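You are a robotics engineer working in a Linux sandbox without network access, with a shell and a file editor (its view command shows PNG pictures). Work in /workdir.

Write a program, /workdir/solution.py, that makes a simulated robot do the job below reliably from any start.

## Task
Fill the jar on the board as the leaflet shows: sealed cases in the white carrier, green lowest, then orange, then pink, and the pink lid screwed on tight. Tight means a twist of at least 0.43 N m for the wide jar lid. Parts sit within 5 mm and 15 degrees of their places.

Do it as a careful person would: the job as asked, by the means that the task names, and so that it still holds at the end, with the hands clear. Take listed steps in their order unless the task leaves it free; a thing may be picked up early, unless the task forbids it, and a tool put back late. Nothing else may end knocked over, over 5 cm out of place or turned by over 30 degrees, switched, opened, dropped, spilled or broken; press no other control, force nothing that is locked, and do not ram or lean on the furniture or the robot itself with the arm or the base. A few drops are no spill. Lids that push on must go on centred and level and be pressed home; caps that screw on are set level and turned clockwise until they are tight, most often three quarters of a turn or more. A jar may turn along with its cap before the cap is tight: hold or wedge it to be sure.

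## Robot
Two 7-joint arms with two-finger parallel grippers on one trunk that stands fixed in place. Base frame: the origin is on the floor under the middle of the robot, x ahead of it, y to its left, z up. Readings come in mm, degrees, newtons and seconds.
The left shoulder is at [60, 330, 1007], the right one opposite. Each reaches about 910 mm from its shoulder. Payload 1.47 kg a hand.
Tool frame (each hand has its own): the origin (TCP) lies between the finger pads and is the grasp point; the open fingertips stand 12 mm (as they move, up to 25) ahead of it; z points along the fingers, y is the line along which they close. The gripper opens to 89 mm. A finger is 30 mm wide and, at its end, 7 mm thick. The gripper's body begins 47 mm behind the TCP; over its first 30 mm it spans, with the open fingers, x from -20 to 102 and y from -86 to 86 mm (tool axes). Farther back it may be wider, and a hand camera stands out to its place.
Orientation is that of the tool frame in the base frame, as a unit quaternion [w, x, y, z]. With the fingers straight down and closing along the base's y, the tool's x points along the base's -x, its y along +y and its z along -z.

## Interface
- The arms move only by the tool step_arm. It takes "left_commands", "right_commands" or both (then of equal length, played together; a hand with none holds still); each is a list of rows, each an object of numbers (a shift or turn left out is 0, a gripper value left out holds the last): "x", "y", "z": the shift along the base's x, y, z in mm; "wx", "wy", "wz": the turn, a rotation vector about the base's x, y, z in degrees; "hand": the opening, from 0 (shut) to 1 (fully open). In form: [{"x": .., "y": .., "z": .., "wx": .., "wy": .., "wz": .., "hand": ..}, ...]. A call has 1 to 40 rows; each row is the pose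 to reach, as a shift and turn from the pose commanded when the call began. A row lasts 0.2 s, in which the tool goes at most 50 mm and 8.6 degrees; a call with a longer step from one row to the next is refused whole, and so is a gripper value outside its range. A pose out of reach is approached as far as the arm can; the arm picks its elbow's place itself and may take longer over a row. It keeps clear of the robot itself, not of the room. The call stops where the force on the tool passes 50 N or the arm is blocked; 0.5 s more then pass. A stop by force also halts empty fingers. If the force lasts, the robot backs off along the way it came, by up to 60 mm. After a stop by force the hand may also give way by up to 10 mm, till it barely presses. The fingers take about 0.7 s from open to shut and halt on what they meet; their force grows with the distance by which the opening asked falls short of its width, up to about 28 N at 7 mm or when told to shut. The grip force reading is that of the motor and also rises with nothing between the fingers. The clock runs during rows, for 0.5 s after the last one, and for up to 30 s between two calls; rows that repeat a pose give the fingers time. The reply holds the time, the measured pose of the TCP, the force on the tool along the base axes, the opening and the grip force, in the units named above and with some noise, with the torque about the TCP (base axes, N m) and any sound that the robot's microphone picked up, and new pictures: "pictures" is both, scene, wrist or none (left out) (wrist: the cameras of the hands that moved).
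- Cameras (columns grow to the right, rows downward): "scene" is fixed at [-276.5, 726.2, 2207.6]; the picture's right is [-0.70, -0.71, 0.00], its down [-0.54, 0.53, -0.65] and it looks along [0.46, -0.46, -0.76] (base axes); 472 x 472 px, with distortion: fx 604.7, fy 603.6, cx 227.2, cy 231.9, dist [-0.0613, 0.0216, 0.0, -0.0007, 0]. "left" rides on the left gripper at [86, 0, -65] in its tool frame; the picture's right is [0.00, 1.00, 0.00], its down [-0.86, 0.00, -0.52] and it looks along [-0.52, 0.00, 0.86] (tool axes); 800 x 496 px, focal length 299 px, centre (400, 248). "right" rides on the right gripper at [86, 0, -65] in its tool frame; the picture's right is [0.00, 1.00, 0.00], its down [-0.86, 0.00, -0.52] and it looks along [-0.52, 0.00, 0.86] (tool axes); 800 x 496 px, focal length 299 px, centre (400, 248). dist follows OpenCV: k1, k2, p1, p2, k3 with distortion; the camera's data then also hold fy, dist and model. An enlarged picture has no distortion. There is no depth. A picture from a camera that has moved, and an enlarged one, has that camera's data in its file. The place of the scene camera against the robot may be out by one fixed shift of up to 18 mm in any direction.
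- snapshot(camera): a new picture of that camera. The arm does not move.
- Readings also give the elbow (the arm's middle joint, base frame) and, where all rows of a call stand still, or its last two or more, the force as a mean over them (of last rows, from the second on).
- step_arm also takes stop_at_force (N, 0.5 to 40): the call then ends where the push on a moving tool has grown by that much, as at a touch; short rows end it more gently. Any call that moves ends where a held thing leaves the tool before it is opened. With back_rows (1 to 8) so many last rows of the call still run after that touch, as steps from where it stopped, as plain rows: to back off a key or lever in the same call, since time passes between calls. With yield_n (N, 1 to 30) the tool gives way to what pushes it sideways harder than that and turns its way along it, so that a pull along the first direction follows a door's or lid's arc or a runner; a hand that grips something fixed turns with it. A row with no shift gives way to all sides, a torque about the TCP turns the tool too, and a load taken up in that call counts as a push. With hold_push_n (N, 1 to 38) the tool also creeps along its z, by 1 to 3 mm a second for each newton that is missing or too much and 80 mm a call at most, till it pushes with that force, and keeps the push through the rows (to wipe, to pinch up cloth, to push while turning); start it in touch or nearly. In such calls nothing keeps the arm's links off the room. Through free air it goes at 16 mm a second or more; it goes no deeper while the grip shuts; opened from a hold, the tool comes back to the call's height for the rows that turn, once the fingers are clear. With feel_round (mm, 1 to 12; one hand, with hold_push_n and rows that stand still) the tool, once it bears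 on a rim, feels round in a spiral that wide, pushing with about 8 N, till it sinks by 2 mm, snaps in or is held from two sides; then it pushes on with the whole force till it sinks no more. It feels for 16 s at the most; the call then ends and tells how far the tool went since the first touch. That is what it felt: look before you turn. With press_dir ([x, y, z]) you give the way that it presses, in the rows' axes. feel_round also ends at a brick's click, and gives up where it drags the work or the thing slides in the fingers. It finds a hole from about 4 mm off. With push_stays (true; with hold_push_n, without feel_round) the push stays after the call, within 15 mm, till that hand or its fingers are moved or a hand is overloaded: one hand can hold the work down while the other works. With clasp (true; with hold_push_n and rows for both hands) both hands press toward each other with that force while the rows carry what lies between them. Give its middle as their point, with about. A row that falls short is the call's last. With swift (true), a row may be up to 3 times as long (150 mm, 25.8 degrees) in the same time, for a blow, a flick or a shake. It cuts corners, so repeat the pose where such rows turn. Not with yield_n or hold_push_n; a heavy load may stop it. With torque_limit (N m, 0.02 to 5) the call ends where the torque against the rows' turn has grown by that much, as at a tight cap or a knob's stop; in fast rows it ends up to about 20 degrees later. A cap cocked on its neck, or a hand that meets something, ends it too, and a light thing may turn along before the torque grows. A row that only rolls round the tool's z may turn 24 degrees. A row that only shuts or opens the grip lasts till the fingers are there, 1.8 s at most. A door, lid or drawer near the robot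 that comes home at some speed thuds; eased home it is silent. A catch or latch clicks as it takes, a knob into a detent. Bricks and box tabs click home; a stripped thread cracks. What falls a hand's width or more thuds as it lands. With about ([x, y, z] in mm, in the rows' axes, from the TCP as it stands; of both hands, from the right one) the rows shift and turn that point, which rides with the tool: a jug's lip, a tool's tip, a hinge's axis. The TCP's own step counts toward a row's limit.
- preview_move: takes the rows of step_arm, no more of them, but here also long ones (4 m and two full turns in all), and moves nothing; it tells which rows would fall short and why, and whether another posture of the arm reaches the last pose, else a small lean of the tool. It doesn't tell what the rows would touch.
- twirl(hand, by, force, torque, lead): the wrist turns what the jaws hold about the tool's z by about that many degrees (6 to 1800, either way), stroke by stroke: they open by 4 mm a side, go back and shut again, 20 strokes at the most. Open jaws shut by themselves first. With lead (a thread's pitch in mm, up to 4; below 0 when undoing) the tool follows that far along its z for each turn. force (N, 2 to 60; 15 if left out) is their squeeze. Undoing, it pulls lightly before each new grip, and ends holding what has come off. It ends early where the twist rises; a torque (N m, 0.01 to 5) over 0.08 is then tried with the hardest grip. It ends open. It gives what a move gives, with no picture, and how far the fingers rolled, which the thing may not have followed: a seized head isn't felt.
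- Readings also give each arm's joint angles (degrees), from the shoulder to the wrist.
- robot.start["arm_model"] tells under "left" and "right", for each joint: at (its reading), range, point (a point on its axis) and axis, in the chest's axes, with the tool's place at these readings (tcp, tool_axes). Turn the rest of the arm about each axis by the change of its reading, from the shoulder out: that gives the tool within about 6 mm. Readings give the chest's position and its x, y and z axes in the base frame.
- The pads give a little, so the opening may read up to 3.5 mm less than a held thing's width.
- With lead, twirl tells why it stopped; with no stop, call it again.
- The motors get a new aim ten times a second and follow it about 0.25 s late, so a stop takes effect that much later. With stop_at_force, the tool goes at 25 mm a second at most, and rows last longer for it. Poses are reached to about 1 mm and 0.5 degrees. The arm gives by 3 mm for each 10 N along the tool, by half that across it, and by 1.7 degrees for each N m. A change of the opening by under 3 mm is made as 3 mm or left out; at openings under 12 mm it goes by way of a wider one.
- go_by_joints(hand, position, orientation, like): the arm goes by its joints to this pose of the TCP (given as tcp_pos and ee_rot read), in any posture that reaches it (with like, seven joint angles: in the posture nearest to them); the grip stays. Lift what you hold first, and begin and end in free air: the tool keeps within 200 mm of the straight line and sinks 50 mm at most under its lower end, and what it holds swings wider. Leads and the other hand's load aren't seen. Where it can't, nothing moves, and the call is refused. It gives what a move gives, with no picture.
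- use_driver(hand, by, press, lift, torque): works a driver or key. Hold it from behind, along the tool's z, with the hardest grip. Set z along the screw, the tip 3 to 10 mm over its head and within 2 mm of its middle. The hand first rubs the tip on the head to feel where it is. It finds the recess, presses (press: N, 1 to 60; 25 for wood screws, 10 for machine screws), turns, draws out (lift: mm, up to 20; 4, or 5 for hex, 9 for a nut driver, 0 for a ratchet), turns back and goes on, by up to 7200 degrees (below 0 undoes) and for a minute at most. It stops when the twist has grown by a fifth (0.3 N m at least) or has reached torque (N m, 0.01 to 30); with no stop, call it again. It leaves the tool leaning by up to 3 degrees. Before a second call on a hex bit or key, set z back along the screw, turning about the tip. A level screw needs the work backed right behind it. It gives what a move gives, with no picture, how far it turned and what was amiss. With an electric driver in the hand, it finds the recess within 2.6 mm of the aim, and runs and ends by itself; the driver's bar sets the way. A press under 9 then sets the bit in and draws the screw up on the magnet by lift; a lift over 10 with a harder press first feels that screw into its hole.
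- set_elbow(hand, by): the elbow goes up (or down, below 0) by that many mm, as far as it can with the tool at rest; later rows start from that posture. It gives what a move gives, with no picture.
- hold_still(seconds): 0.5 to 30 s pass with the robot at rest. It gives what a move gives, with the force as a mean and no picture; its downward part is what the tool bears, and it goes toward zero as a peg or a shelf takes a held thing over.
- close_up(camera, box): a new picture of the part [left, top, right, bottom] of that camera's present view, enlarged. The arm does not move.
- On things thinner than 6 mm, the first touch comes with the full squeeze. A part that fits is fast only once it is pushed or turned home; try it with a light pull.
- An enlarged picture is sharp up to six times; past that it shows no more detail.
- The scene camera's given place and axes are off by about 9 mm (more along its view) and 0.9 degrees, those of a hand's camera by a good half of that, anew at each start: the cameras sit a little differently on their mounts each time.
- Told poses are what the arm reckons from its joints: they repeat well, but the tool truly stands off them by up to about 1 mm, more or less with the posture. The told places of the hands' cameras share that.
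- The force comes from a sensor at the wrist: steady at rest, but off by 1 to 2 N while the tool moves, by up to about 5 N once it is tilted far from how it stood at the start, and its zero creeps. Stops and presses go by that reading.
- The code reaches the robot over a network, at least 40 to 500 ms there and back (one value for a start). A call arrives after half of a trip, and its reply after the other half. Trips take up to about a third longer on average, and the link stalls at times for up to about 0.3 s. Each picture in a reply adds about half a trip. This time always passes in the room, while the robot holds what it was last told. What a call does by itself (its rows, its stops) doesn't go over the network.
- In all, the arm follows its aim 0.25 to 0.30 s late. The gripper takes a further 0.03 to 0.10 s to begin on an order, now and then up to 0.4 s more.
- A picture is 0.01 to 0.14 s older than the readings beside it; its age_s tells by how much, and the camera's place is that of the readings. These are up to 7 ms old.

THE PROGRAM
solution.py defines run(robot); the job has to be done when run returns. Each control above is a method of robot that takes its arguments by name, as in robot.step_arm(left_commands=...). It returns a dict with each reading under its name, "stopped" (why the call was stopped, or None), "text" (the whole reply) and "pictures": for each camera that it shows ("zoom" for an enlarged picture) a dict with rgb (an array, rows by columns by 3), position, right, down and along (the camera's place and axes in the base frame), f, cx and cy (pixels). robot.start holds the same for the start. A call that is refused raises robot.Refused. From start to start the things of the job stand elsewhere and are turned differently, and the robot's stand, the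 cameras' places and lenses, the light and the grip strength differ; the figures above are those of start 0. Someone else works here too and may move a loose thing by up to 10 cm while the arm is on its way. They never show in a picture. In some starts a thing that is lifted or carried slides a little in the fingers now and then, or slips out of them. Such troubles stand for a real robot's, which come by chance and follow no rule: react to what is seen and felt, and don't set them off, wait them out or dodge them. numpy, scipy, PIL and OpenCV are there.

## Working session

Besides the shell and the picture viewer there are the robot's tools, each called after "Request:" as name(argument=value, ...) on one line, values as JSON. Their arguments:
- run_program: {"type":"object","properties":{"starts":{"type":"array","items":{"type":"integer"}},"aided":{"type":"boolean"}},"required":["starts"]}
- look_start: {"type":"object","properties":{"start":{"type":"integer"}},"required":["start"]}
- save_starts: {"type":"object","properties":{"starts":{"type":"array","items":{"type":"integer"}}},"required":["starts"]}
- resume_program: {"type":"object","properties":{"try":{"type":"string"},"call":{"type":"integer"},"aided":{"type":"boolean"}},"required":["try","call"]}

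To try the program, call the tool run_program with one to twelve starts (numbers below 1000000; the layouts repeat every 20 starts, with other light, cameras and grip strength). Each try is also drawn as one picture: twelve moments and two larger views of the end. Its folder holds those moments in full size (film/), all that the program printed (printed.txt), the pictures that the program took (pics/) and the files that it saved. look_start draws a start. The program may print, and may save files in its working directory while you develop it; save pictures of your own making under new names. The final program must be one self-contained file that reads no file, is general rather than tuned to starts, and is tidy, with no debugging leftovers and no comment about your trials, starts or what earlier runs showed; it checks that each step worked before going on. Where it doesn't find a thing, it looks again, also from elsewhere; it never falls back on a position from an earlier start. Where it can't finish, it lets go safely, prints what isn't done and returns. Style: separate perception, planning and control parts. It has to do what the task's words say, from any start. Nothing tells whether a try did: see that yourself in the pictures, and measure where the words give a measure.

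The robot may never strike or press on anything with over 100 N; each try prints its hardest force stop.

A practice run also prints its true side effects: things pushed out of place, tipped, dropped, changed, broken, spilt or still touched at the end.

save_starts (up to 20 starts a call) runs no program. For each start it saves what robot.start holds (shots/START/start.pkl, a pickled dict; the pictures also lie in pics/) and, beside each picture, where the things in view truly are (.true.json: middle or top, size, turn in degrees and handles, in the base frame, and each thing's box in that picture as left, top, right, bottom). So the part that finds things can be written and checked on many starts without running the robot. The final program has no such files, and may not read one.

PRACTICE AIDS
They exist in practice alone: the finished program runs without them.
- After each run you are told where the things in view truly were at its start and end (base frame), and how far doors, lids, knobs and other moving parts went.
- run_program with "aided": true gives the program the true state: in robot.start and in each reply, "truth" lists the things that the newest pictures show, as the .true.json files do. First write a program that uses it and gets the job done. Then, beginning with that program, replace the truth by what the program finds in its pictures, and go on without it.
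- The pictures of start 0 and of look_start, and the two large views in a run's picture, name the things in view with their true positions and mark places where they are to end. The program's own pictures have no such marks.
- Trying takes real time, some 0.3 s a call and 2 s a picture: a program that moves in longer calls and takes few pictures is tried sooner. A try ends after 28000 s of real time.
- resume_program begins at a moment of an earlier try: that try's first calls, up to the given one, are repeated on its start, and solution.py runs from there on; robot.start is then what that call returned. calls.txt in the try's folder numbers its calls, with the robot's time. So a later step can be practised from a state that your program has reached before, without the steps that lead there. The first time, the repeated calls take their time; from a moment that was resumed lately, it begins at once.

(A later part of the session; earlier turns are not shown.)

```bash
cd /workdir; cat src/j_control.py; cat dev/debug.py
```

```text
# =====================================================================================
# Control
# =====================================================================================


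class Trouble(Exception):
    """A step did not go as planned; the message says how."""


class Blocked(Trouble):
    """An arm did not get to where it was sent."""


class Arm:
    """One arm with its gripper, its camera and what it holds."""

    ROW_KEYS = ("x", "y", "z", "wx", "wy", "wz")

    def __init__(self, robot, name):
        self.robot, self.name = robot, name
        lens = robot.start["pictures"][name]
        self.lens = lens["f"], np.array([lens["cx"], lens["cy"]]), np.array(lens["rgb"].shape[1::-1])
        self.mount, self.finger_pictures = NOMINAL_MOUNT, []
        self.board_chroma = (0.25, -0.32)
        self.held = self.grip = None  # the thing in the fingers, and the tool's pose in its frame
        self.read(robot.start)
        self.aim = self.pose  # the pose last commanded, from which rows count

    def read(self, reply):
        w, x, y, z = reply[self.name + "_ee_rot"]
        self.pose = Pose(reply[self.name + "_tcp_pos"], Rotation.from_quat([x, y, z, w]).as_matrix())
        self.joints = np.array(reply[self.name + "_joint angles"], float)
        self.opening = float(reply[self.name + "_opening"])

    def command(self, control, goal, **arguments):
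        """Make one call that should end at the goal; returns its reply."""
        try:
            reply = getattr(self.robot, control)(**arguments)
        except self.robot.Refused as refusal:
            raise Blocked(f"the {self.name} arm refused a move: {refusal}") from None
        self.read(reply)
        self.aim = goal if goal and not reply["stopped"] and self.pose.near(goal, 3, 2) else self.pose
        if self.held:
            self.held.pose = self.pose * self.grip.inverse()
            if self.opening < self.held.part.width - 6:
                lost, self.held = self.held, None
                raise Trouble(f"the {lost.name} slipped out of the fingers")
        return reply

    def arrive(self, goal):
        if not self.pose.near(goal, 5, 3):
            raise Blocked(f"the {self.name} arm was stopped short of its goal")

    def swing(self, goal, joints):
        """Go by the joints through free air."""
        x, y, z, w = Rotation.from_matrix(goal.R).as_quat().tolist()
        self.command("go_by_joints", goal, hand=self.name, position=goal.p.tolist(), orientation=[w, x, y, z],
                     like=joints.tolist())
        self.arrive(goal)

    def rows(self, poses, stride):
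        rows, here = [], self.aim
        for pose in poses:
            step = here.step_to(pose)
            count = int(max(np.linalg.norm(step[:3]) / stride, np.linalg.norm(step[3:]) / 6.0)) + 1
            rows += [dict(zip(self.ROW_KEYS, self.aim.step_to(at).tolist())) for at in here.way_to(pose, count)]
            here = pose
        return {self.name + "_commands": rows}

    def glide(self, *poses):
        """Go straight from pose to pose."""
        goal = poses[-1]
        reply = self.command("step_arm", goal, **self.rows(poses, 28.0))
        if not reply["stopped"] and self.aim is not goal and self.pose.near(goal, 20, 8):
            self.command("step_arm", goal, **self.rows([goal], 28.0))
        self.arrive(goal)

    def feel(self, goal, force):
        """Go slowly toward a goal till something pushes back; returns how far short of it that was."""
        self.command("step_arm", goal, stop_at_force=force, **self.rows([goal], 5.0))
        return float(np.linalg.norm(self.pose.p - goal.p))

    def rub(self, goal, force):
        """Keep pressing along the fingers while going to a goal."""
        rows = self.rows([self.aim] * 5 + self.aim.way_to(goal, 8) + [goal], 5.0)
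        self.command("step_arm", None, hold_push_n=force, **rows)

    def screw(self, angle, torque, lead):
        """Turn what is between the fingers clockwise; returns the twist at which it stopped, or zero."""
        reply = self.command("twirl", None, hand=self.name, by=angle, force=20, torque=torque,
                             lead=float(np.copysign(lead, angle)))
        why = reply["stopped"] or ""
        reached = re.search(r"([\d.]+) N m", why)
        return torque if "torque asked" in why else float(reached[1]) if reached else 0.0

    def set_opening(self, opening):
        if abs(opening - self.opening) > 2:
            self.command("step_arm", self.aim, **{self.name + "_commands": [{"hand": opening / FULL_OPENING}]})

    def seize(self, thing, grip):
        self.set_opening(max(thing.part.width - 11, 0))
        if abs(self.opening - thing.part.width) > 3:
            self.set_opening(thing.part.opening)
            raise Trouble(f"the fingers did not close on the {thing.name}")
        self.held, self.grip = thing, grip

    def release(self, opening):
        thing, self.held = self.held, None
        self.set_opening(opening)
        return thing

    def view(self, picture):
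        told = Pose(picture["position"], Rotation.from_matrix(np.c_[picture["right"], picture["down"],
                                                                     picture["along"]]).as_matrix())
        self.pose = told * NOMINAL_MOUNT.inverse()
        screens = [(solid, self.pose) for solid in finger_solids(self.opening)]
        return View(picture, self.pose * self.mount, screens, self.board_chroma)

    def look(self):
        """The camera's whole view. With the fingers wide open, it also tells where the camera sits."""
        picture = self.robot.snapshot(camera=self.name)["pictures"][self.name]
        if self.opening > FULL_OPENING - 1.5 and len(self.finger_pictures) < 3:
            fit = measure_mount(self.finger_pictures + [picture])
            if fit.support > 0.6:
                self.mount = fit.pose
                self.finger_pictures.append(picture)
        return self.view(picture)

    def look_at(self, point, radius):
        """An enlarged view of a ball about a point."""
        focal, centre, size = self.lens
        q = (self.pose * self.mount).local(point)
        half = size / size[1] * np.clip(radius * focal * np.linalg.norm(q) / q[2] ** 2, size[1] / 12, size[1] / 2)
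        middle = np.clip(centre + focal * q[:2] / q[2], half, size - half)
        reply = self.robot.close_up(camera=self.name, box=np.r_[middle - half, middle + half].tolist())
        return self.view(reply["pictures"]["zoom"])


# ---------------- development layer (not part of the final program) ----------------
import pickle as _pk, time as _time, os as _os, traceback as _tb
np.set_printoptions(suppress=True, precision=1, linewidth=200)
_LOG=[None]; _N=[0]; _T=[0.0]; _JOB=[None]
def _log(*a):
    if _LOG[0] is None: _LOG[0]=open('log.txt','w')
    print('[%3d %5.1f]'%(_N[0],_T[0]),*a,file=_LOG[0],flush=True)
def _ps(p): return '%s yaw %.1f tilt %.1f'%(p.p,p.yaw,p.tilt)
def _strip(r):
    r=dict(r)
    if r.get('pictures'): r['pictures']={k:{a:(b if a!='rgb' else cv2.imencode('.png',b)[1]) for a,b in p.items()} for k,p in r['pictures'].items()}
    return r
class _Proxy:
    def __init__(s,robot,start):
        s._r=robot; s.start=start; s.Refused=robot.Refused; s._f=open('replies.pkl','wb'); _pk.dump(('start',{},_strip(start)),s._f)
    def __getattr__(s,name):
        fn=getattr(s._r,name)
        def call(**kw):
            _N[0]+=1
            try: r=fn(**kw)
            except s.Refused as e:
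                _log('REFUSED',name,e); _pk.dump((name,kw,str(e)),s._f); s._f.flush(); raise
            _T[0]=r.get('time_s',_T[0]) or _T[0]
            _pk.dump((name,kw,_strip(r)),s._f); s._f.flush()
            return r
        return call
_cmd=Arm.command
def _command(self,control,goal,**kw):
    class R:
        Refused=self.robot.Refused
    box={}; rob=self.robot
    def f(**k): box['r']=getattr(rob,control)(**k); return box['r']
    r_=R(); setattr(r_,control,f); self.robot=r_
    try: return _cmd(self,control,goal,**kw)
    finally:
        self.robot=rob
        if 'r' in box:
            r=box['r']; n=self.name; t=r['text']
            extra=[l for l in t[t.index('chest axes'):].split('\n')[1:] if not l.startswith(('head pan','stopped in'))] if 'chest axes' in t else []
            e=goal.step_to(self.pose) if goal else np.zeros(6)
            _log(n[0],control[:4],'touch' if 'stop_at_force' in kw else '',self.pose.p,'err',e,'open',self.opening,'F',r[n+'_ft_force'],'T',r[n+'_ft_torque'],'j7 %.0f'%self.joints[6],(r['stopped'] or '')[:70],' '.join(extra).strip() if control!='twirl' else t[t.index('fingers rolled'):].replace('\n','; '))
Arm.command=_command
_view=Arm.view
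def _v(self,picture):
    before=self.pose; v=_view(self,picture); _log('   view',self.name[0],'f %.0f'%v.f,'pose drift',before.step_to(self.pose)); return v
Arm.view=_v
_fit=Model.fit; _depth=[0]
def _f(self,views,pose,freedom,*a):
    fit=_fit(self,views,pose,freedom,*a)
    if not _depth[0]: _log('   fit',[k for k,m in MODELS.items() if m.bodies is self.bodies],'sup %.2f'%fit.support,_ps(fit.pose),'moved',pose.step_to(fit.pose))
    return fit
Model.fit=_f
_spot=Scene.spot
def _s(self,view,kind,within):
    _depth[0]+=1
    try: fits=_spot(self,view,kind,within)
    finally: _depth[0]-=1
    for f in fits:
        if f.support>0: _log('   spot',kind,'sup %.2f'%f.support,_ps(f.pose),'rested',self.rested(Thing(kind,f.pose),view.camera.p).p,'seal %.2f'%sealed(view,kind,f.pose) if kind in LAYERS else '')
    return fits
Scene.spot=_s
_rb=Scene.read_bays
def _rbw(self,view,carrier,layer):
    _depth[0]+=1
    try: _rb(self,view,carrier,layer)
    finally: _depth[0]-=1
    vv=view.behind(carrier.solids).within(carrier.pose)
    _log('   BAYS',layer,'cover',' '.join('%.2f'%cover(vv,LAYERS[layer],case_seat(layer,b)) for b in BAYS),'|',' | '.join('%d: %.1f° %.1f %.1f z%.1f t%.1f s%.2f'%(b,(d:=case_seat(l,b).inverse()*f.pose).yaw,*d.p,d.tilt,f.support) for (l,b),f in self.packed.items() if l==layer))
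Scene.read_bays=_rbw
_gj=Job.look_into_jar
def _gjw(self):
    _gj(self); s=self.scene
    if s.carrier and not s.lid: _log('   CARRIER',_ps(s.carrier_seat(s.carrier.pose).inverse()*s.carrier.pose),'off' if s.off_centre() else '')
Job.look_into_jar=_gjw
def _wrapfit(name):
    fn=globals()[name]
    def g(*a,**k):
        _depth[0]+=1
        try: fit=fn(*a,**k)
        finally: _depth[0]-=1
        _log('  ',name,'sup %.2f'%fit.support,_ps(fit.pose if name!='measure_mount' else NOMINAL_MOUNT.inverse()*fit.pose)); return fit
    globals()[name]=g
for _n in('fit_jar','find_board','measure_mount','find_lid_on_jar','find_carrier_in_jar','find_held'): _wrapfit(_n)
def _wrapplan(name):
    fn=getattr(Planner,name)
    def g(self,*a):
        t=_time.time(); m=fn(self,*a)
        _log('   plan',name,'%.1fs'%(_time.time()-t),m and (m.arm,m.thing.kind,_ps(m.thing.pose),'grip',BAY_GRIPS.index(m.grip) if m.grip in BAY_GRIPS else 'slant %.0f'%slant(m.grip),'bay',m.bay,'goal',_ps(m.goal)))
        return m
    setattr(Planner,name,g)
for _n in('case_move','knob_move','unpacking'): _wrapplan(_n)
_print=print
def print(*a,**k):
    if 'file' not in k: _log('PRINT',*a); a=('[%d]'%_N[0],)+a
    _print(*a,**k)
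def _dumpable(o):
    if isinstance(o,Pose): return ('Pose',o.p,o.R)
    if isinstance(o,Fit): return ('Fit',o.support,_dumpable(o.pose))
    if isinstance(o,Thing): return ('Thing',o.kind,_dumpable(o.pose))
    if isinstance(o,list): return [_dumpable(x) for x in o]
    if isinstance(o,dict): return {k:_dumpable(x) for k,x in o.items()}
    return o
def _undump(o):
    if isinstance(o,tuple) and len(o)==3 and isinstance(o[0],str) and o[0]=='Pose': return Pose(o[1],o[2])
    if isinstance(o,tuple) and len(o)==3 and isinstance(o[0],str) and o[0]=='Thing': return Thing(o[1],_undump(o[2]))
    if isinstance(o,tuple) and len(o)==3 and isinstance(o[0],str) and o[0]=='Fit': return Fit(_undump(o[2]),o[1])
    if isinstance(o,list): return [_undump(x) for x in o]
    if isinstance(o,dict): return {k:_undump(x) for k,x in o.items()}
    return o
def _checkpoint(job):
    if job.scene.board is None: return
    st=dict(scene=_dumpable(vars(job.scene)),arm=job.arm.name,flags={k:getattr(job,k) for k in('layer','surveyed','tight','troubled')},start=_strip(job.arm.robot.start),
            arms={n:_dumpable({k:(v if k!='finger_pictures' else [0,0,0]) for k,v in vars(a).items() if k!='robot'}) for n,a in job.arms.items()})
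    _os.makedirs('ck',exist_ok=True); _pk.dump(st,open('ck/%d.pkl'%_N[0],'wb'))
def _unstrip(r):
    r=dict(r)
    if r.get('pictures'): r['pictures']={k:{a:(b if a!='rgb' else cv2.imdecode(b,-1)) for a,b in p.items()} for k,p in r['pictures'].items()}
    return r
def _restore(robot,path):
    st=_pk.load(open(path,'rb')); px=_Proxy(robot,_unstrip(st['start'])); job=Job(px)
    vars(job.scene).update(_undump(st['scene'])); vars(job).update(st['flags'])
    for n,a in st['arms'].items(): vars(job.arms[n]).update(_undump(a))
    job.arm=job.arms[st['arm']]; _N[0]=int(_os.path.basename(path)[:-4])
    return job
def _wrapstep(name):
    fn=getattr(Job,name)
    def g(self,*a,**k):
        _checkpoint(self); _log('=====',name,*[x for x in a if isinstance(x,(int,str))])
        try: return fn(self,*a,**k)
        except (ValueError,cv2.error): _log(_tb.format_exc()); raise
    g.__name__=name; setattr(Job,name,g)
for _n in list(TRIES)+['leave']: _wrapstep(_n)
_run=run
def run(robot):
    t0=_time.time()
    try:
        if 'RESUME' in globals(): RESUME(robot)
        else: _run(_Proxy(robot,robot.start))
    except Exception:
        _log(_tb.format_exc()); _print(_tb.format_exc()[-600:])
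    _print('calls',_N[0],'robot s',_T[0],'real s %.0f'%(_time.time()-t0))
```

```bash
cd /workdir; cat src/k_job.py
```

```text
# =====================================================================================
# The job
# =====================================================================================

# Places for the left hand, mirrored for the right: to look for the board, and to wait.
FIRST_LOOKOUTS = [(330, 170, 1100), (450, 170, 1130), (400, 280, 1080)]
PARKING = (280, 390, 1280)
# Places over the board to look from: arm, x and y in the board's frame, turn of the hand against the arm.
LOOKOUTS = [("left", (-50, 130), 25), ("right", (-50, -130), 25), ("right", (-90, -250), 90),
            ("left", (-90, 250), 90), ("left", (-20, 60), 160), ("right", (-60, -60), 160)]
# How often each step may be taken while one layer is packed.
TRIES = {"survey": 3, "recover": 20, "place_carrier": 8, "pack_case": 18, "lift_carrier": 3, "set_right": 6,
         "centre_carrier": 2, "close_jar": 6}


class Job:
    def __init__(self, robot):
        start = robot.start
        chest = Pose(start["chest position"], np.transpose(start["chest axes"]))
        self.chains = {name: Chain(start["arm_model"][name], chest) for name in SIDES}
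        self.arms = {name: Arm(robot, name) for name in SIDES}
        self.arm = self.arms["right"]  # the one at work; the other is parked
        self.scene = Scene()
        self.planner = Planner(self.scene, self.chains)
        self.layer = 0  # the one that is being packed
        self.surveyed = self.tight = self.troubled = False

    # ---- Getting about ---------------------------------------------------------------

    def travel(self, arm, goal):
        points = hand_wires(round(arm.opening))
        if arm.held:
            points = np.r_[points, arm.grip.local(arm.held.part.wires)]
        route = goal and self.planner.route(arm.name, arm.joints, goal, points)
        if not route:
            raise Trouble(f"the {arm.name} arm has no free way")
        for pose, joints in route:
            arm.swing(pose, joints)

    def downward(self, arm, place, swivel, pitch=0.0):
        """The tool pointing down at a place, swivelled outward from the line of its arm."""
        yaw = bearing(place - self.chains[arm.name].shoulder) + SIDES[arm.name] * swivel
        return Pose(place, turn([0, 0, yaw]) @ DOWN @ turn([0, pitch, 0]))

    def park(self, arm):
        goal = self.downward(arm, np.multiply(PARKING, [1, SIDES[arm.name], 1]), 60)
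        if not arm.aim.near(goal, 10, 10):
            self.travel(arm, goal)

    def send(self, name, goal, opening):
        """Put an arm to work at or near a pose in free air, with the other one parked."""
        for arm in self.arms.values():
            if arm.name != name:
                self.park(arm)
        self.arm = self.arms[name]
        if goal is None or not self.arm.aim.near(goal, 30, 25):
            self.travel(self.arm, goal)
        self.arm.set_opening(opening)

    def hover_for(self, move):
        """Send the arm of a move over its thing; returns that pose."""
        if move is None:
            raise Trouble("no way was found to reach the jar")
        hover = self.planner.hover(move.arm, move.thing.part, move.grip, move.thing.pose)
        self.send(move.arm, hover, move.thing.part.opening)
        return hover

    def arm_order(self):
        return sorted(SIDES, key=lambda name: name != self.arm.name)

    def rise(self):
        """Go straight up to the height of travel."""
        arm = self.arm
        clear = arm.aim.backed(STAND_OFF)
        top = self.planner.raised(arm.name, clear, overhang(arm.held.part, arm.grip) if arm.held else 0.0)
        top = top or clear.at_height(self.scene.board.p[2] + HOVER)
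        if clear.p[2] < top.p[2]:
            arm.glide(clear, top)
        elif arm.aim.p[2] < top.p[2] - 5:
            arm.glide(clear)

    # ---- Looking ---------------------------------------------------------------------

    def find_board(self):
        for place in FIRST_LOOKOUTS:
            for arm in sorted(self.arms.values(), key=lambda arm: abs(arm.pose.p[1])):
                goal = self.downward(arm, np.multiply(place, [1, SIDES[arm.name], 1]), 30)
                arm.swing(goal, self.chains[arm.name].solve(goal))
                arm.set_opening(FULL_OPENING)
            fit = find_board([arm.look() for arm in self.arms.values()])
            if fit.support > FAINT:
                return fit.pose
        raise Trouble("the board with the jar was not found")

    def look_out(self, name, place, swivel):
        goal = self.downward(self.arms[name], self.scene.board.apply([*place, 250]), swivel, 12)
        self.send(name, self.chains[name].leaned_in(goal, goal.p, 24), FULL_OPENING)
        view = self.arm.look()
        view.board_chroma = self.arm.board_chroma = board_chroma(view, self.scene.board)
        return view

    def survey(self):
        """Find the board, then the jar closely from two sides, and all that lies about."""
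        self.scene.board = self.find_board()
        wide, close = [], []
        for lookout in LOOKOUTS[:2]:
            wide.append(self.look_out(*lookout))
            close.append(self.arm.look_at(self.scene.board.apply(45 * UP), 95))
        fit = fit_jar(close, fit_jar(wide, self.scene.board, (5, 5, 5, 0, 0, 1)).pose)
        if fit.support < FAINT:
            raise Trouble("the jar was not seen clearly")
        self.scene.board = fit.pose
        for view in wide:
            self.scene.update(view)
        self.surveyed = True

    def search(self, kind):
        """The loose things of a kind; where none is known, they are looked for from place after place."""
        for lookout in LOOKOUTS:
            if not self.scene.lying(kind):
                self.scene.update(self.look_out(*lookout))
                self.scene.margin = 150.0
        if not self.scene.lying(kind):
            raise Trouble(f"no {Thing(kind, None).name} was found")
        return sorted(self.scene.lying(kind), key=lambda thing: np.linalg.norm(thing.pose.p - self.arm.pose.p))

    def gauge_grip(self, view):
        """See anew how the thing sits in the fingers, if it shows clearly; returns whether it did."""
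        arm = self.arm
        fit = find_held(view.within(arm.pose), self.scene.model(arm.held.kind), arm.grip.inverse())
        if fit.support > SURE:
            arm.grip, arm.held.pose = fit.pose.inverse(), arm.pose * fit.pose
        return fit.support > SURE

    def gauge_jar(self, view):
        """See anew where the jar stands, if enough of it shows; returns whether it did."""
        fit = fit_jar([view], self.scene.board, (3, 3, 1, 0, 0, 1))
        if fit.support > FAINT:
            self.scene.board = fit.pose
        return fit.support > FAINT

    def gauge_carrier(self, view, carrier):
        fit = self.scene.model("carrier").fit([view], carrier.pose, (2.5, 2.5, 0.7, 0, 0, 4), FAIR_REACHES)
        if fit.support < LIKELY:
            self.scene.forget(carrier)
            raise Trouble("the carrier is not seen where it was")
        carrier.pose = fit.pose

    def gauge_lid(self):
        """See how the lid sits on the jar; returns its pose in the board's frame."""
        board = self.scene.board
        fit = find_lid_on_jar(self.arm.look_at(board.apply(JAR_HEIGHT * UP), 80).within(board))
        if fit.support < LIKELY:
            raise Trouble("the lid is not seen on the jar")
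        self.scene.lid = Thing("lid", board * fit.pose)
        return fit.pose

    def inspect(self, carrier):
        """See, from over it, how the carrier stands and how its topmost cases lie."""
        view = self.arm.look_at(carrier.middle, 66)
        self.gauge_carrier(view, carrier)
        self.scene.read_bays(view, carrier, self.layer)

    def look_into_jar(self):
        scene = self.scene
        self.hover_for(next(self.planner.holds(Thing("carrier", scene.board * CARRIER_SEATS[0]), self.arm_order()), None))
        view = self.arm.look_at(scene.board.apply(60 * UP), 85)
        scene.read_jar(view, self.layer)
        if scene.carrier and not scene.lid:
            self.gauge_jar(view.behind(scene.carrier.solids))
        elif not scene.lid and not self.gauge_jar(view):
            self.surveyed = False
            raise Trouble("the jar is not seen where it was")

    # ---- Taking and leaving ----------------------------------------------------------

    def approach(self, kind, plan):
        """Hover over a thing of this kind that was just seen to be there; returns the move planned for it."""
        things, confirmed = self.search(kind), False
        for _ in range(4):
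            move = plan(things)
            if move is None:
                for thing in things:
                    self.scene.forget(thing)
                raise Trouble(f"no way was found to take the {things[0].name}")
            hover = self.hover_for(move)
            if confirmed:
                return move, hover
            self.scene.update(self.arm.look(), within=260, expected=move.thing)
            confirmed = any(np.linalg.norm(seen.pose.p - move.thing.pose.p) < 30 for seen in self.scene.lying(kind))
            if confirmed and kind in LAYERS:
                case = self.search(kind)[0]
                self.scene.update(self.arm.look_at(case.middle, 42), kinds=[kind], expected=case)
            things = self.search(kind)[:1]
        raise Trouble(f"the {things[0].name} is not seen in the same place twice")

    def close_in(self, move):
        """Go from just before a thing till it is between the fingers."""
        tool = move.thing.pose * move.grip
        self.arm.glide(tool.backed(STAND_OFF - 12))
        if self.arm.feel(tool, 6) > 2.5:
            raise Blocked(f"the fingers met something on their way to the {move.thing.name}")

    def take(self, kind, plan):
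        """Pick up a loose thing of this kind; returns the move planned for it."""
        move, hover = self.approach(kind, plan)
        arm, thing, way = self.arm, move.thing, [hover]
        try:
            for _ in range(3):
                arm.glide(*way, (thing.pose * move.grip).backed(STAND_OFF))
                view = arm.look_at(thing.middle, thing.part.radius + 8)
                fit = self.scene.model(kind).fit([view], thing.pose, (3, 3, 3, 6, 6, 5))
                if fit.support < SURE:
                    raise Trouble(f"the {thing.name} is no longer where it was seen")
                believed, thing.pose, way = thing.pose, fit.pose.levelled() if fit.pose.tilt < 3.5 else fit.pose, []
                if (not self.planner.has_room(thing, thing.pose * move.grip, 0.5)
                        or move.bay is not None and sealed(view, kind, thing.pose) < 0.05):
                    raise Trouble(f"the {thing.name} lies otherwise than it seemed")
                if thing.pose.near(believed, 3.5, 6):
                    break
            self.close_in(move)
            arm.seize(thing, move.grip)
        except Blocked:
            self.planner.failed.append((arm.name, thing.pose * move.grip))
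            raise
        finally:
            self.scene.forget(thing)
        arm.glide(arm.aim.backed(STAND_OFF), hover)
        return move

    def bring(self, goal):
        """Carry the held thing till it hovers over a pose."""
        hover = self.planner.hover(self.arm.name, self.arm.held.part, self.arm.grip, goal)
        self.travel(self.arm, hover)
        return hover

    def bring_to_jar(self, goal):
        """Carry the held carrier or lid to just over the jar's mouth; returns the goal as seen from there."""
        arm, seat = self.arm, self.scene.board.inverse() * goal
        self.bring(goal)
        view = arm.look_at(self.scene.board.apply(90 * UP), 100)
        if not self.gauge_grip(view) and arm.held.part is CARRIER:  # the lid is checked once it lies on the jar
            raise Trouble("the carrier has shifted in the fingers")
        self.gauge_jar(view.behind(arm.held.solids))
        arm.glide(self.planner.over_mouth(arm.name, arm.held.part, arm.grip, self.scene.board * seat))
        return self.scene.board * seat

    def lay_down(self, rest):
        """Leave the held thing on the board, where it will rest in this pose."""
        arm = self.arm
        hover = self.bring(rest)
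        arm.glide((rest * arm.grip).backed(STAND_OFF))
        self.gauge_grip(arm.look_at(arm.held.middle, arm.held.part.radius + 15))
        tool = rest * arm.grip
        if arm.feel(tool.shifted(8 * UP), 4) < 2.5:
            arm.feel(tool.shifted(-1.5 * UP), 4)
        self.scene.loose.insert(0, arm.release(arm.held.part.opening))
        arm.glide(arm.aim.backed(STAND_OFF), hover)

    def get_clear(self):
        """End with an empty hand, clear of everything."""
        arm = self.arm
        self.rise()
        if arm.held:
            rest = next(self.planner.rests(arm.name, arm.held, arm.grip, [np.eye(3)], 12), None)
            if rest is None:
                raise Trouble(f"there is no room to put the {arm.held.name} down")
            self.lay_down(rest)

    # ---- The carrier -----------------------------------------------------------------

    def place_carrier(self):
        seats = [self.scene.board * seat for seat in CARRIER_SEATS]
        move = self.take("carrier", lambda things: self.planner.knob_move(things[0], seats, self.arm_order()))
        self.stand_carrier(self.bring_to_jar(move.goal))

    def stand_carrier(self, seat):
        """Lower the held carrier onto the jar's floor and leave it there."""
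        arm = self.arm
        if arm.feel((seat * arm.grip).shifted(-1.5 * UP), 4) > 6:
            raise Trouble("the carrier did not go down into the jar")
        self.scene.carrier = arm.release(CARRIER.opening)
        self.rise()
        self.look_into_jar()

    def seize_carrier(self, move):
        """Take hold of the carrier in the jar."""
        self.hover_for(move)
        self.gauge_carrier(self.arm.look_at(move.thing.middle, 66), move.thing)
        self.arm.glide((move.thing.pose * move.grip).backed(STAND_OFF))
        self.close_in(move)
        self.arm.seize(move.thing, move.grip)
        self.scene.carrier = None

    def centre_carrier(self):
        self.seize_carrier(next(self.planner.holds(self.scene.carrier, self.arm_order()), None))
        arm, seat = self.arm, self.scene.carrier_seat(self.arm.held.pose)
        arm.glide(arm.aim.shifted(4 * UP), (seat * arm.grip).shifted(4 * UP))
        self.stand_carrier(seat)

    def lift_carrier(self):
        move = self.planner.unpacking(self.crooked(SEATED), self.arm_order())
        self.seize_carrier(move)
        self.rise()
        self.lay_down(move.goal)

    # ---- The cases -------------------------------------------------------------------

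    def crooked(self, limits):
        return [place for place in self.scene.crooked(limits) if place[0] == self.layer]

    def pack_case(self):
        """Put one case into a bay, or else lay it so that it can go in next."""
        scene, planner = self.scene, self.planner
        self.layer, colour = next((layer, colour) for layer, colour in enumerate(LAYERS) if scene.missing(colour))
        move = self.take(colour, lambda cases: planner.case_move(cases, self.layer, self.arm_order()))
        if move.bay is None:
            self.lay_down(move.goal)
            return
        arm, hover = self.arm, self.bring(move.goal)
        view = arm.look_at(scene.carrier.pose.apply(55 * UP), 66)
        if not (self.gauge_grip(view) and planner.suits_bay(arm.grip)):
            raise Trouble(f"the {colour} case has shifted in the fingers")
        self.gauge_carrier(view.behind(arm.held.solids), scene.carrier)
        seat = scene.seat(self.layer, move.bay)
        mouth = planner.over_mouth(arm.name, CASE, arm.grip, seat)
        arm.glide(mouth)
        if arm.feel(planner.in_bay(arm.grip, seat), 4) > 5:
            raise Trouble(f"the {colour} case did not go down its bay")
        arm.release(CASE_WIDTH + 4.5)
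        arm.glide(mouth, hover)
        self.inspect(scene.carrier)
        if (self.layer, move.bay) not in scene.packed:
            raise Trouble(f"the {colour} case is not seen in its bay")
        if scene.full():
            self.look_into_jar()

    def set_right(self):
        """Turn and slide crooked cases onto their seats with the fingertips; the carrier stands on the board."""
        carrier = self.search("carrier")[0]
        self.hover_for(next(self.planner.holds(carrier, self.arm_order()), None))
        self.inspect(carrier)
        for place in ((self.layer, bay) for bay in BAYS):
            plan = place in self.crooked(SET_RIGHT) and self.planner.pressing(carrier, carrier.pose, place,
                                                                              self.arm_order())
            if plan:
                self.press(*plan)
                self.inspect(carrier)

    def press(self, name, hover, start, end):
        self.send(name, hover, PRESS_OPENING)
        arm = self.arm
        arm.glide(hover, start.backed(8))
        if arm.feel(start.backed(-3), 3) > 6:
            raise Trouble("the fingers met something on their way to a crooked case")
        arm.rub(end.at_height(arm.aim.p[2]), 5)
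        arm.glide(end.backed(STAND_OFF), hover)
        arm.set_opening(CASE.opening)

    # ---- The lid ---------------------------------------------------------------------

    def place_lid(self):
        """Set the lid on the jar's neck; returns the grip, in which the open fingers stay."""
        seats = [self.scene.board * Pose.level(LID_LOOSE * UP, yaw) for yaw in range(0, 360, 30)]
        move = self.take("lid", lambda things: self.planner.knob_move(things[0], seats, self.arm_order()))
        seat = self.bring_to_jar(move.goal)
        if abs(self.arm.feel((seat * self.arm.grip).shifted(-8 * UP), 5) - 8) > 4:
            raise Trouble("the lid did not go onto the jar's neck")
        self.scene.lid = self.arm.release(LID.opening)
        return self.arm.grip

    def reach_for_lid(self):
        """Bring the open fingers to the knob of the lid on the jar; returns the grip."""
        move = next(self.planner.holds(self.scene.lid, self.arm_order()), None)
        self.hover_for(move)
        self.arm.glide((move.thing.pose * move.grip).backed(STAND_OFF))
        self.close_in(move)
        return move.grip

    def close_jar(self):
        """Screw the lid on; if it sits askew or does not run down its thread, take it off again."""
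        grip = self.reach_for_lid() if self.scene.lid else self.place_lid()
        arm, before = self.arm, self.gauge_lid()
        if before.near(Pose(LID_LOOSE * UP), 6.5, 3):
            twist = arm.screw(540, 1.3 * LID_TIGHT, LID_PITCH)
            arm.set_opening(LID.opening)
            after = self.gauge_lid()
            if after.tilt < 1.5 and after.p[2] < max(before.p[2] - 1.5, LID_HOME + 1.5):
                self.tight = twist > 1.05 * LID_TIGHT
                self.rise()
                return
        arm.screw(-400, 1.0, LID_PITCH)
        if arm.opening < LID.width + 3:
            arm.seize(self.scene.lid, grip)
            self.scene.lid = None
        raise Trouble("the lid did not sit right on the jar")

    # ---- The whole -------------------------------------------------------------------

    def recover(self):
        self.get_clear()
        self.look_into_jar()

    def agenda(self):
        """The steps that the state of the work calls for. Only the last of them can't be done without."""
        scene = self.scene
        if not self.surveyed:
            return [self.survey]
        if self.troubled:
            return [self.recover]
        if scene.lid:
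            return [] if self.tight else [self.close_jar]
        if not scene.carrier:
            return [self.set_right, self.place_carrier] if self.crooked(SET_RIGHT) else [self.place_carrier]
        steps = [self.lift_carrier] if not scene.missing(LAYERS[self.layer]) and self.crooked(SEATED) else []
        if not scene.full():
            return steps + [self.pack_case]
        return steps + ([self.centre_carrier, self.close_jar] if scene.off_centre() else [self.close_jar])

    def attempt(self, step):
        try:
            step()
            self.troubled = False
        except (Trouble, ValueError, cv2.error) as trouble:  # the latter two where a picture gives too little to go on
            print(f"Trouble: {trouble}.")
            self.troubled = True

    def work(self):
        tried = collections.Counter()
        while steps := [step for step in self.agenda() if tried[step.__name__, self.layer] < TRIES[step.__name__]]:
            tried[steps[0].__name__, self.layer] += 1
            self.attempt(steps[0])

    def leave(self):
        if self.scene.board:
            self.get_clear()
            self.park(self.arm)

    def left_undone(self):
        scene = self.scene
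        left = [] if scene.carrier else ["the carrier is not in the jar"]
        left += [f"{scene.missing(colour)} {colour} case(s) not packed" for colour in LAYERS if scene.missing(colour)]
        left += [f"a {LAYERS[layer]} case is not seen to sit in its place" for layer, _ in scene.crooked(ALLOWED)]
        return left if self.tight else left + ["the lid is not screwed on tight"]


def run(robot):
    job = Job(robot)
    job.work()
    job.attempt(job.leave)
    left = job.left_undone()
    print(f"Not done: {'; '.join(left)}." if left else "Done: the jar is filled and its lid is tight.")
```

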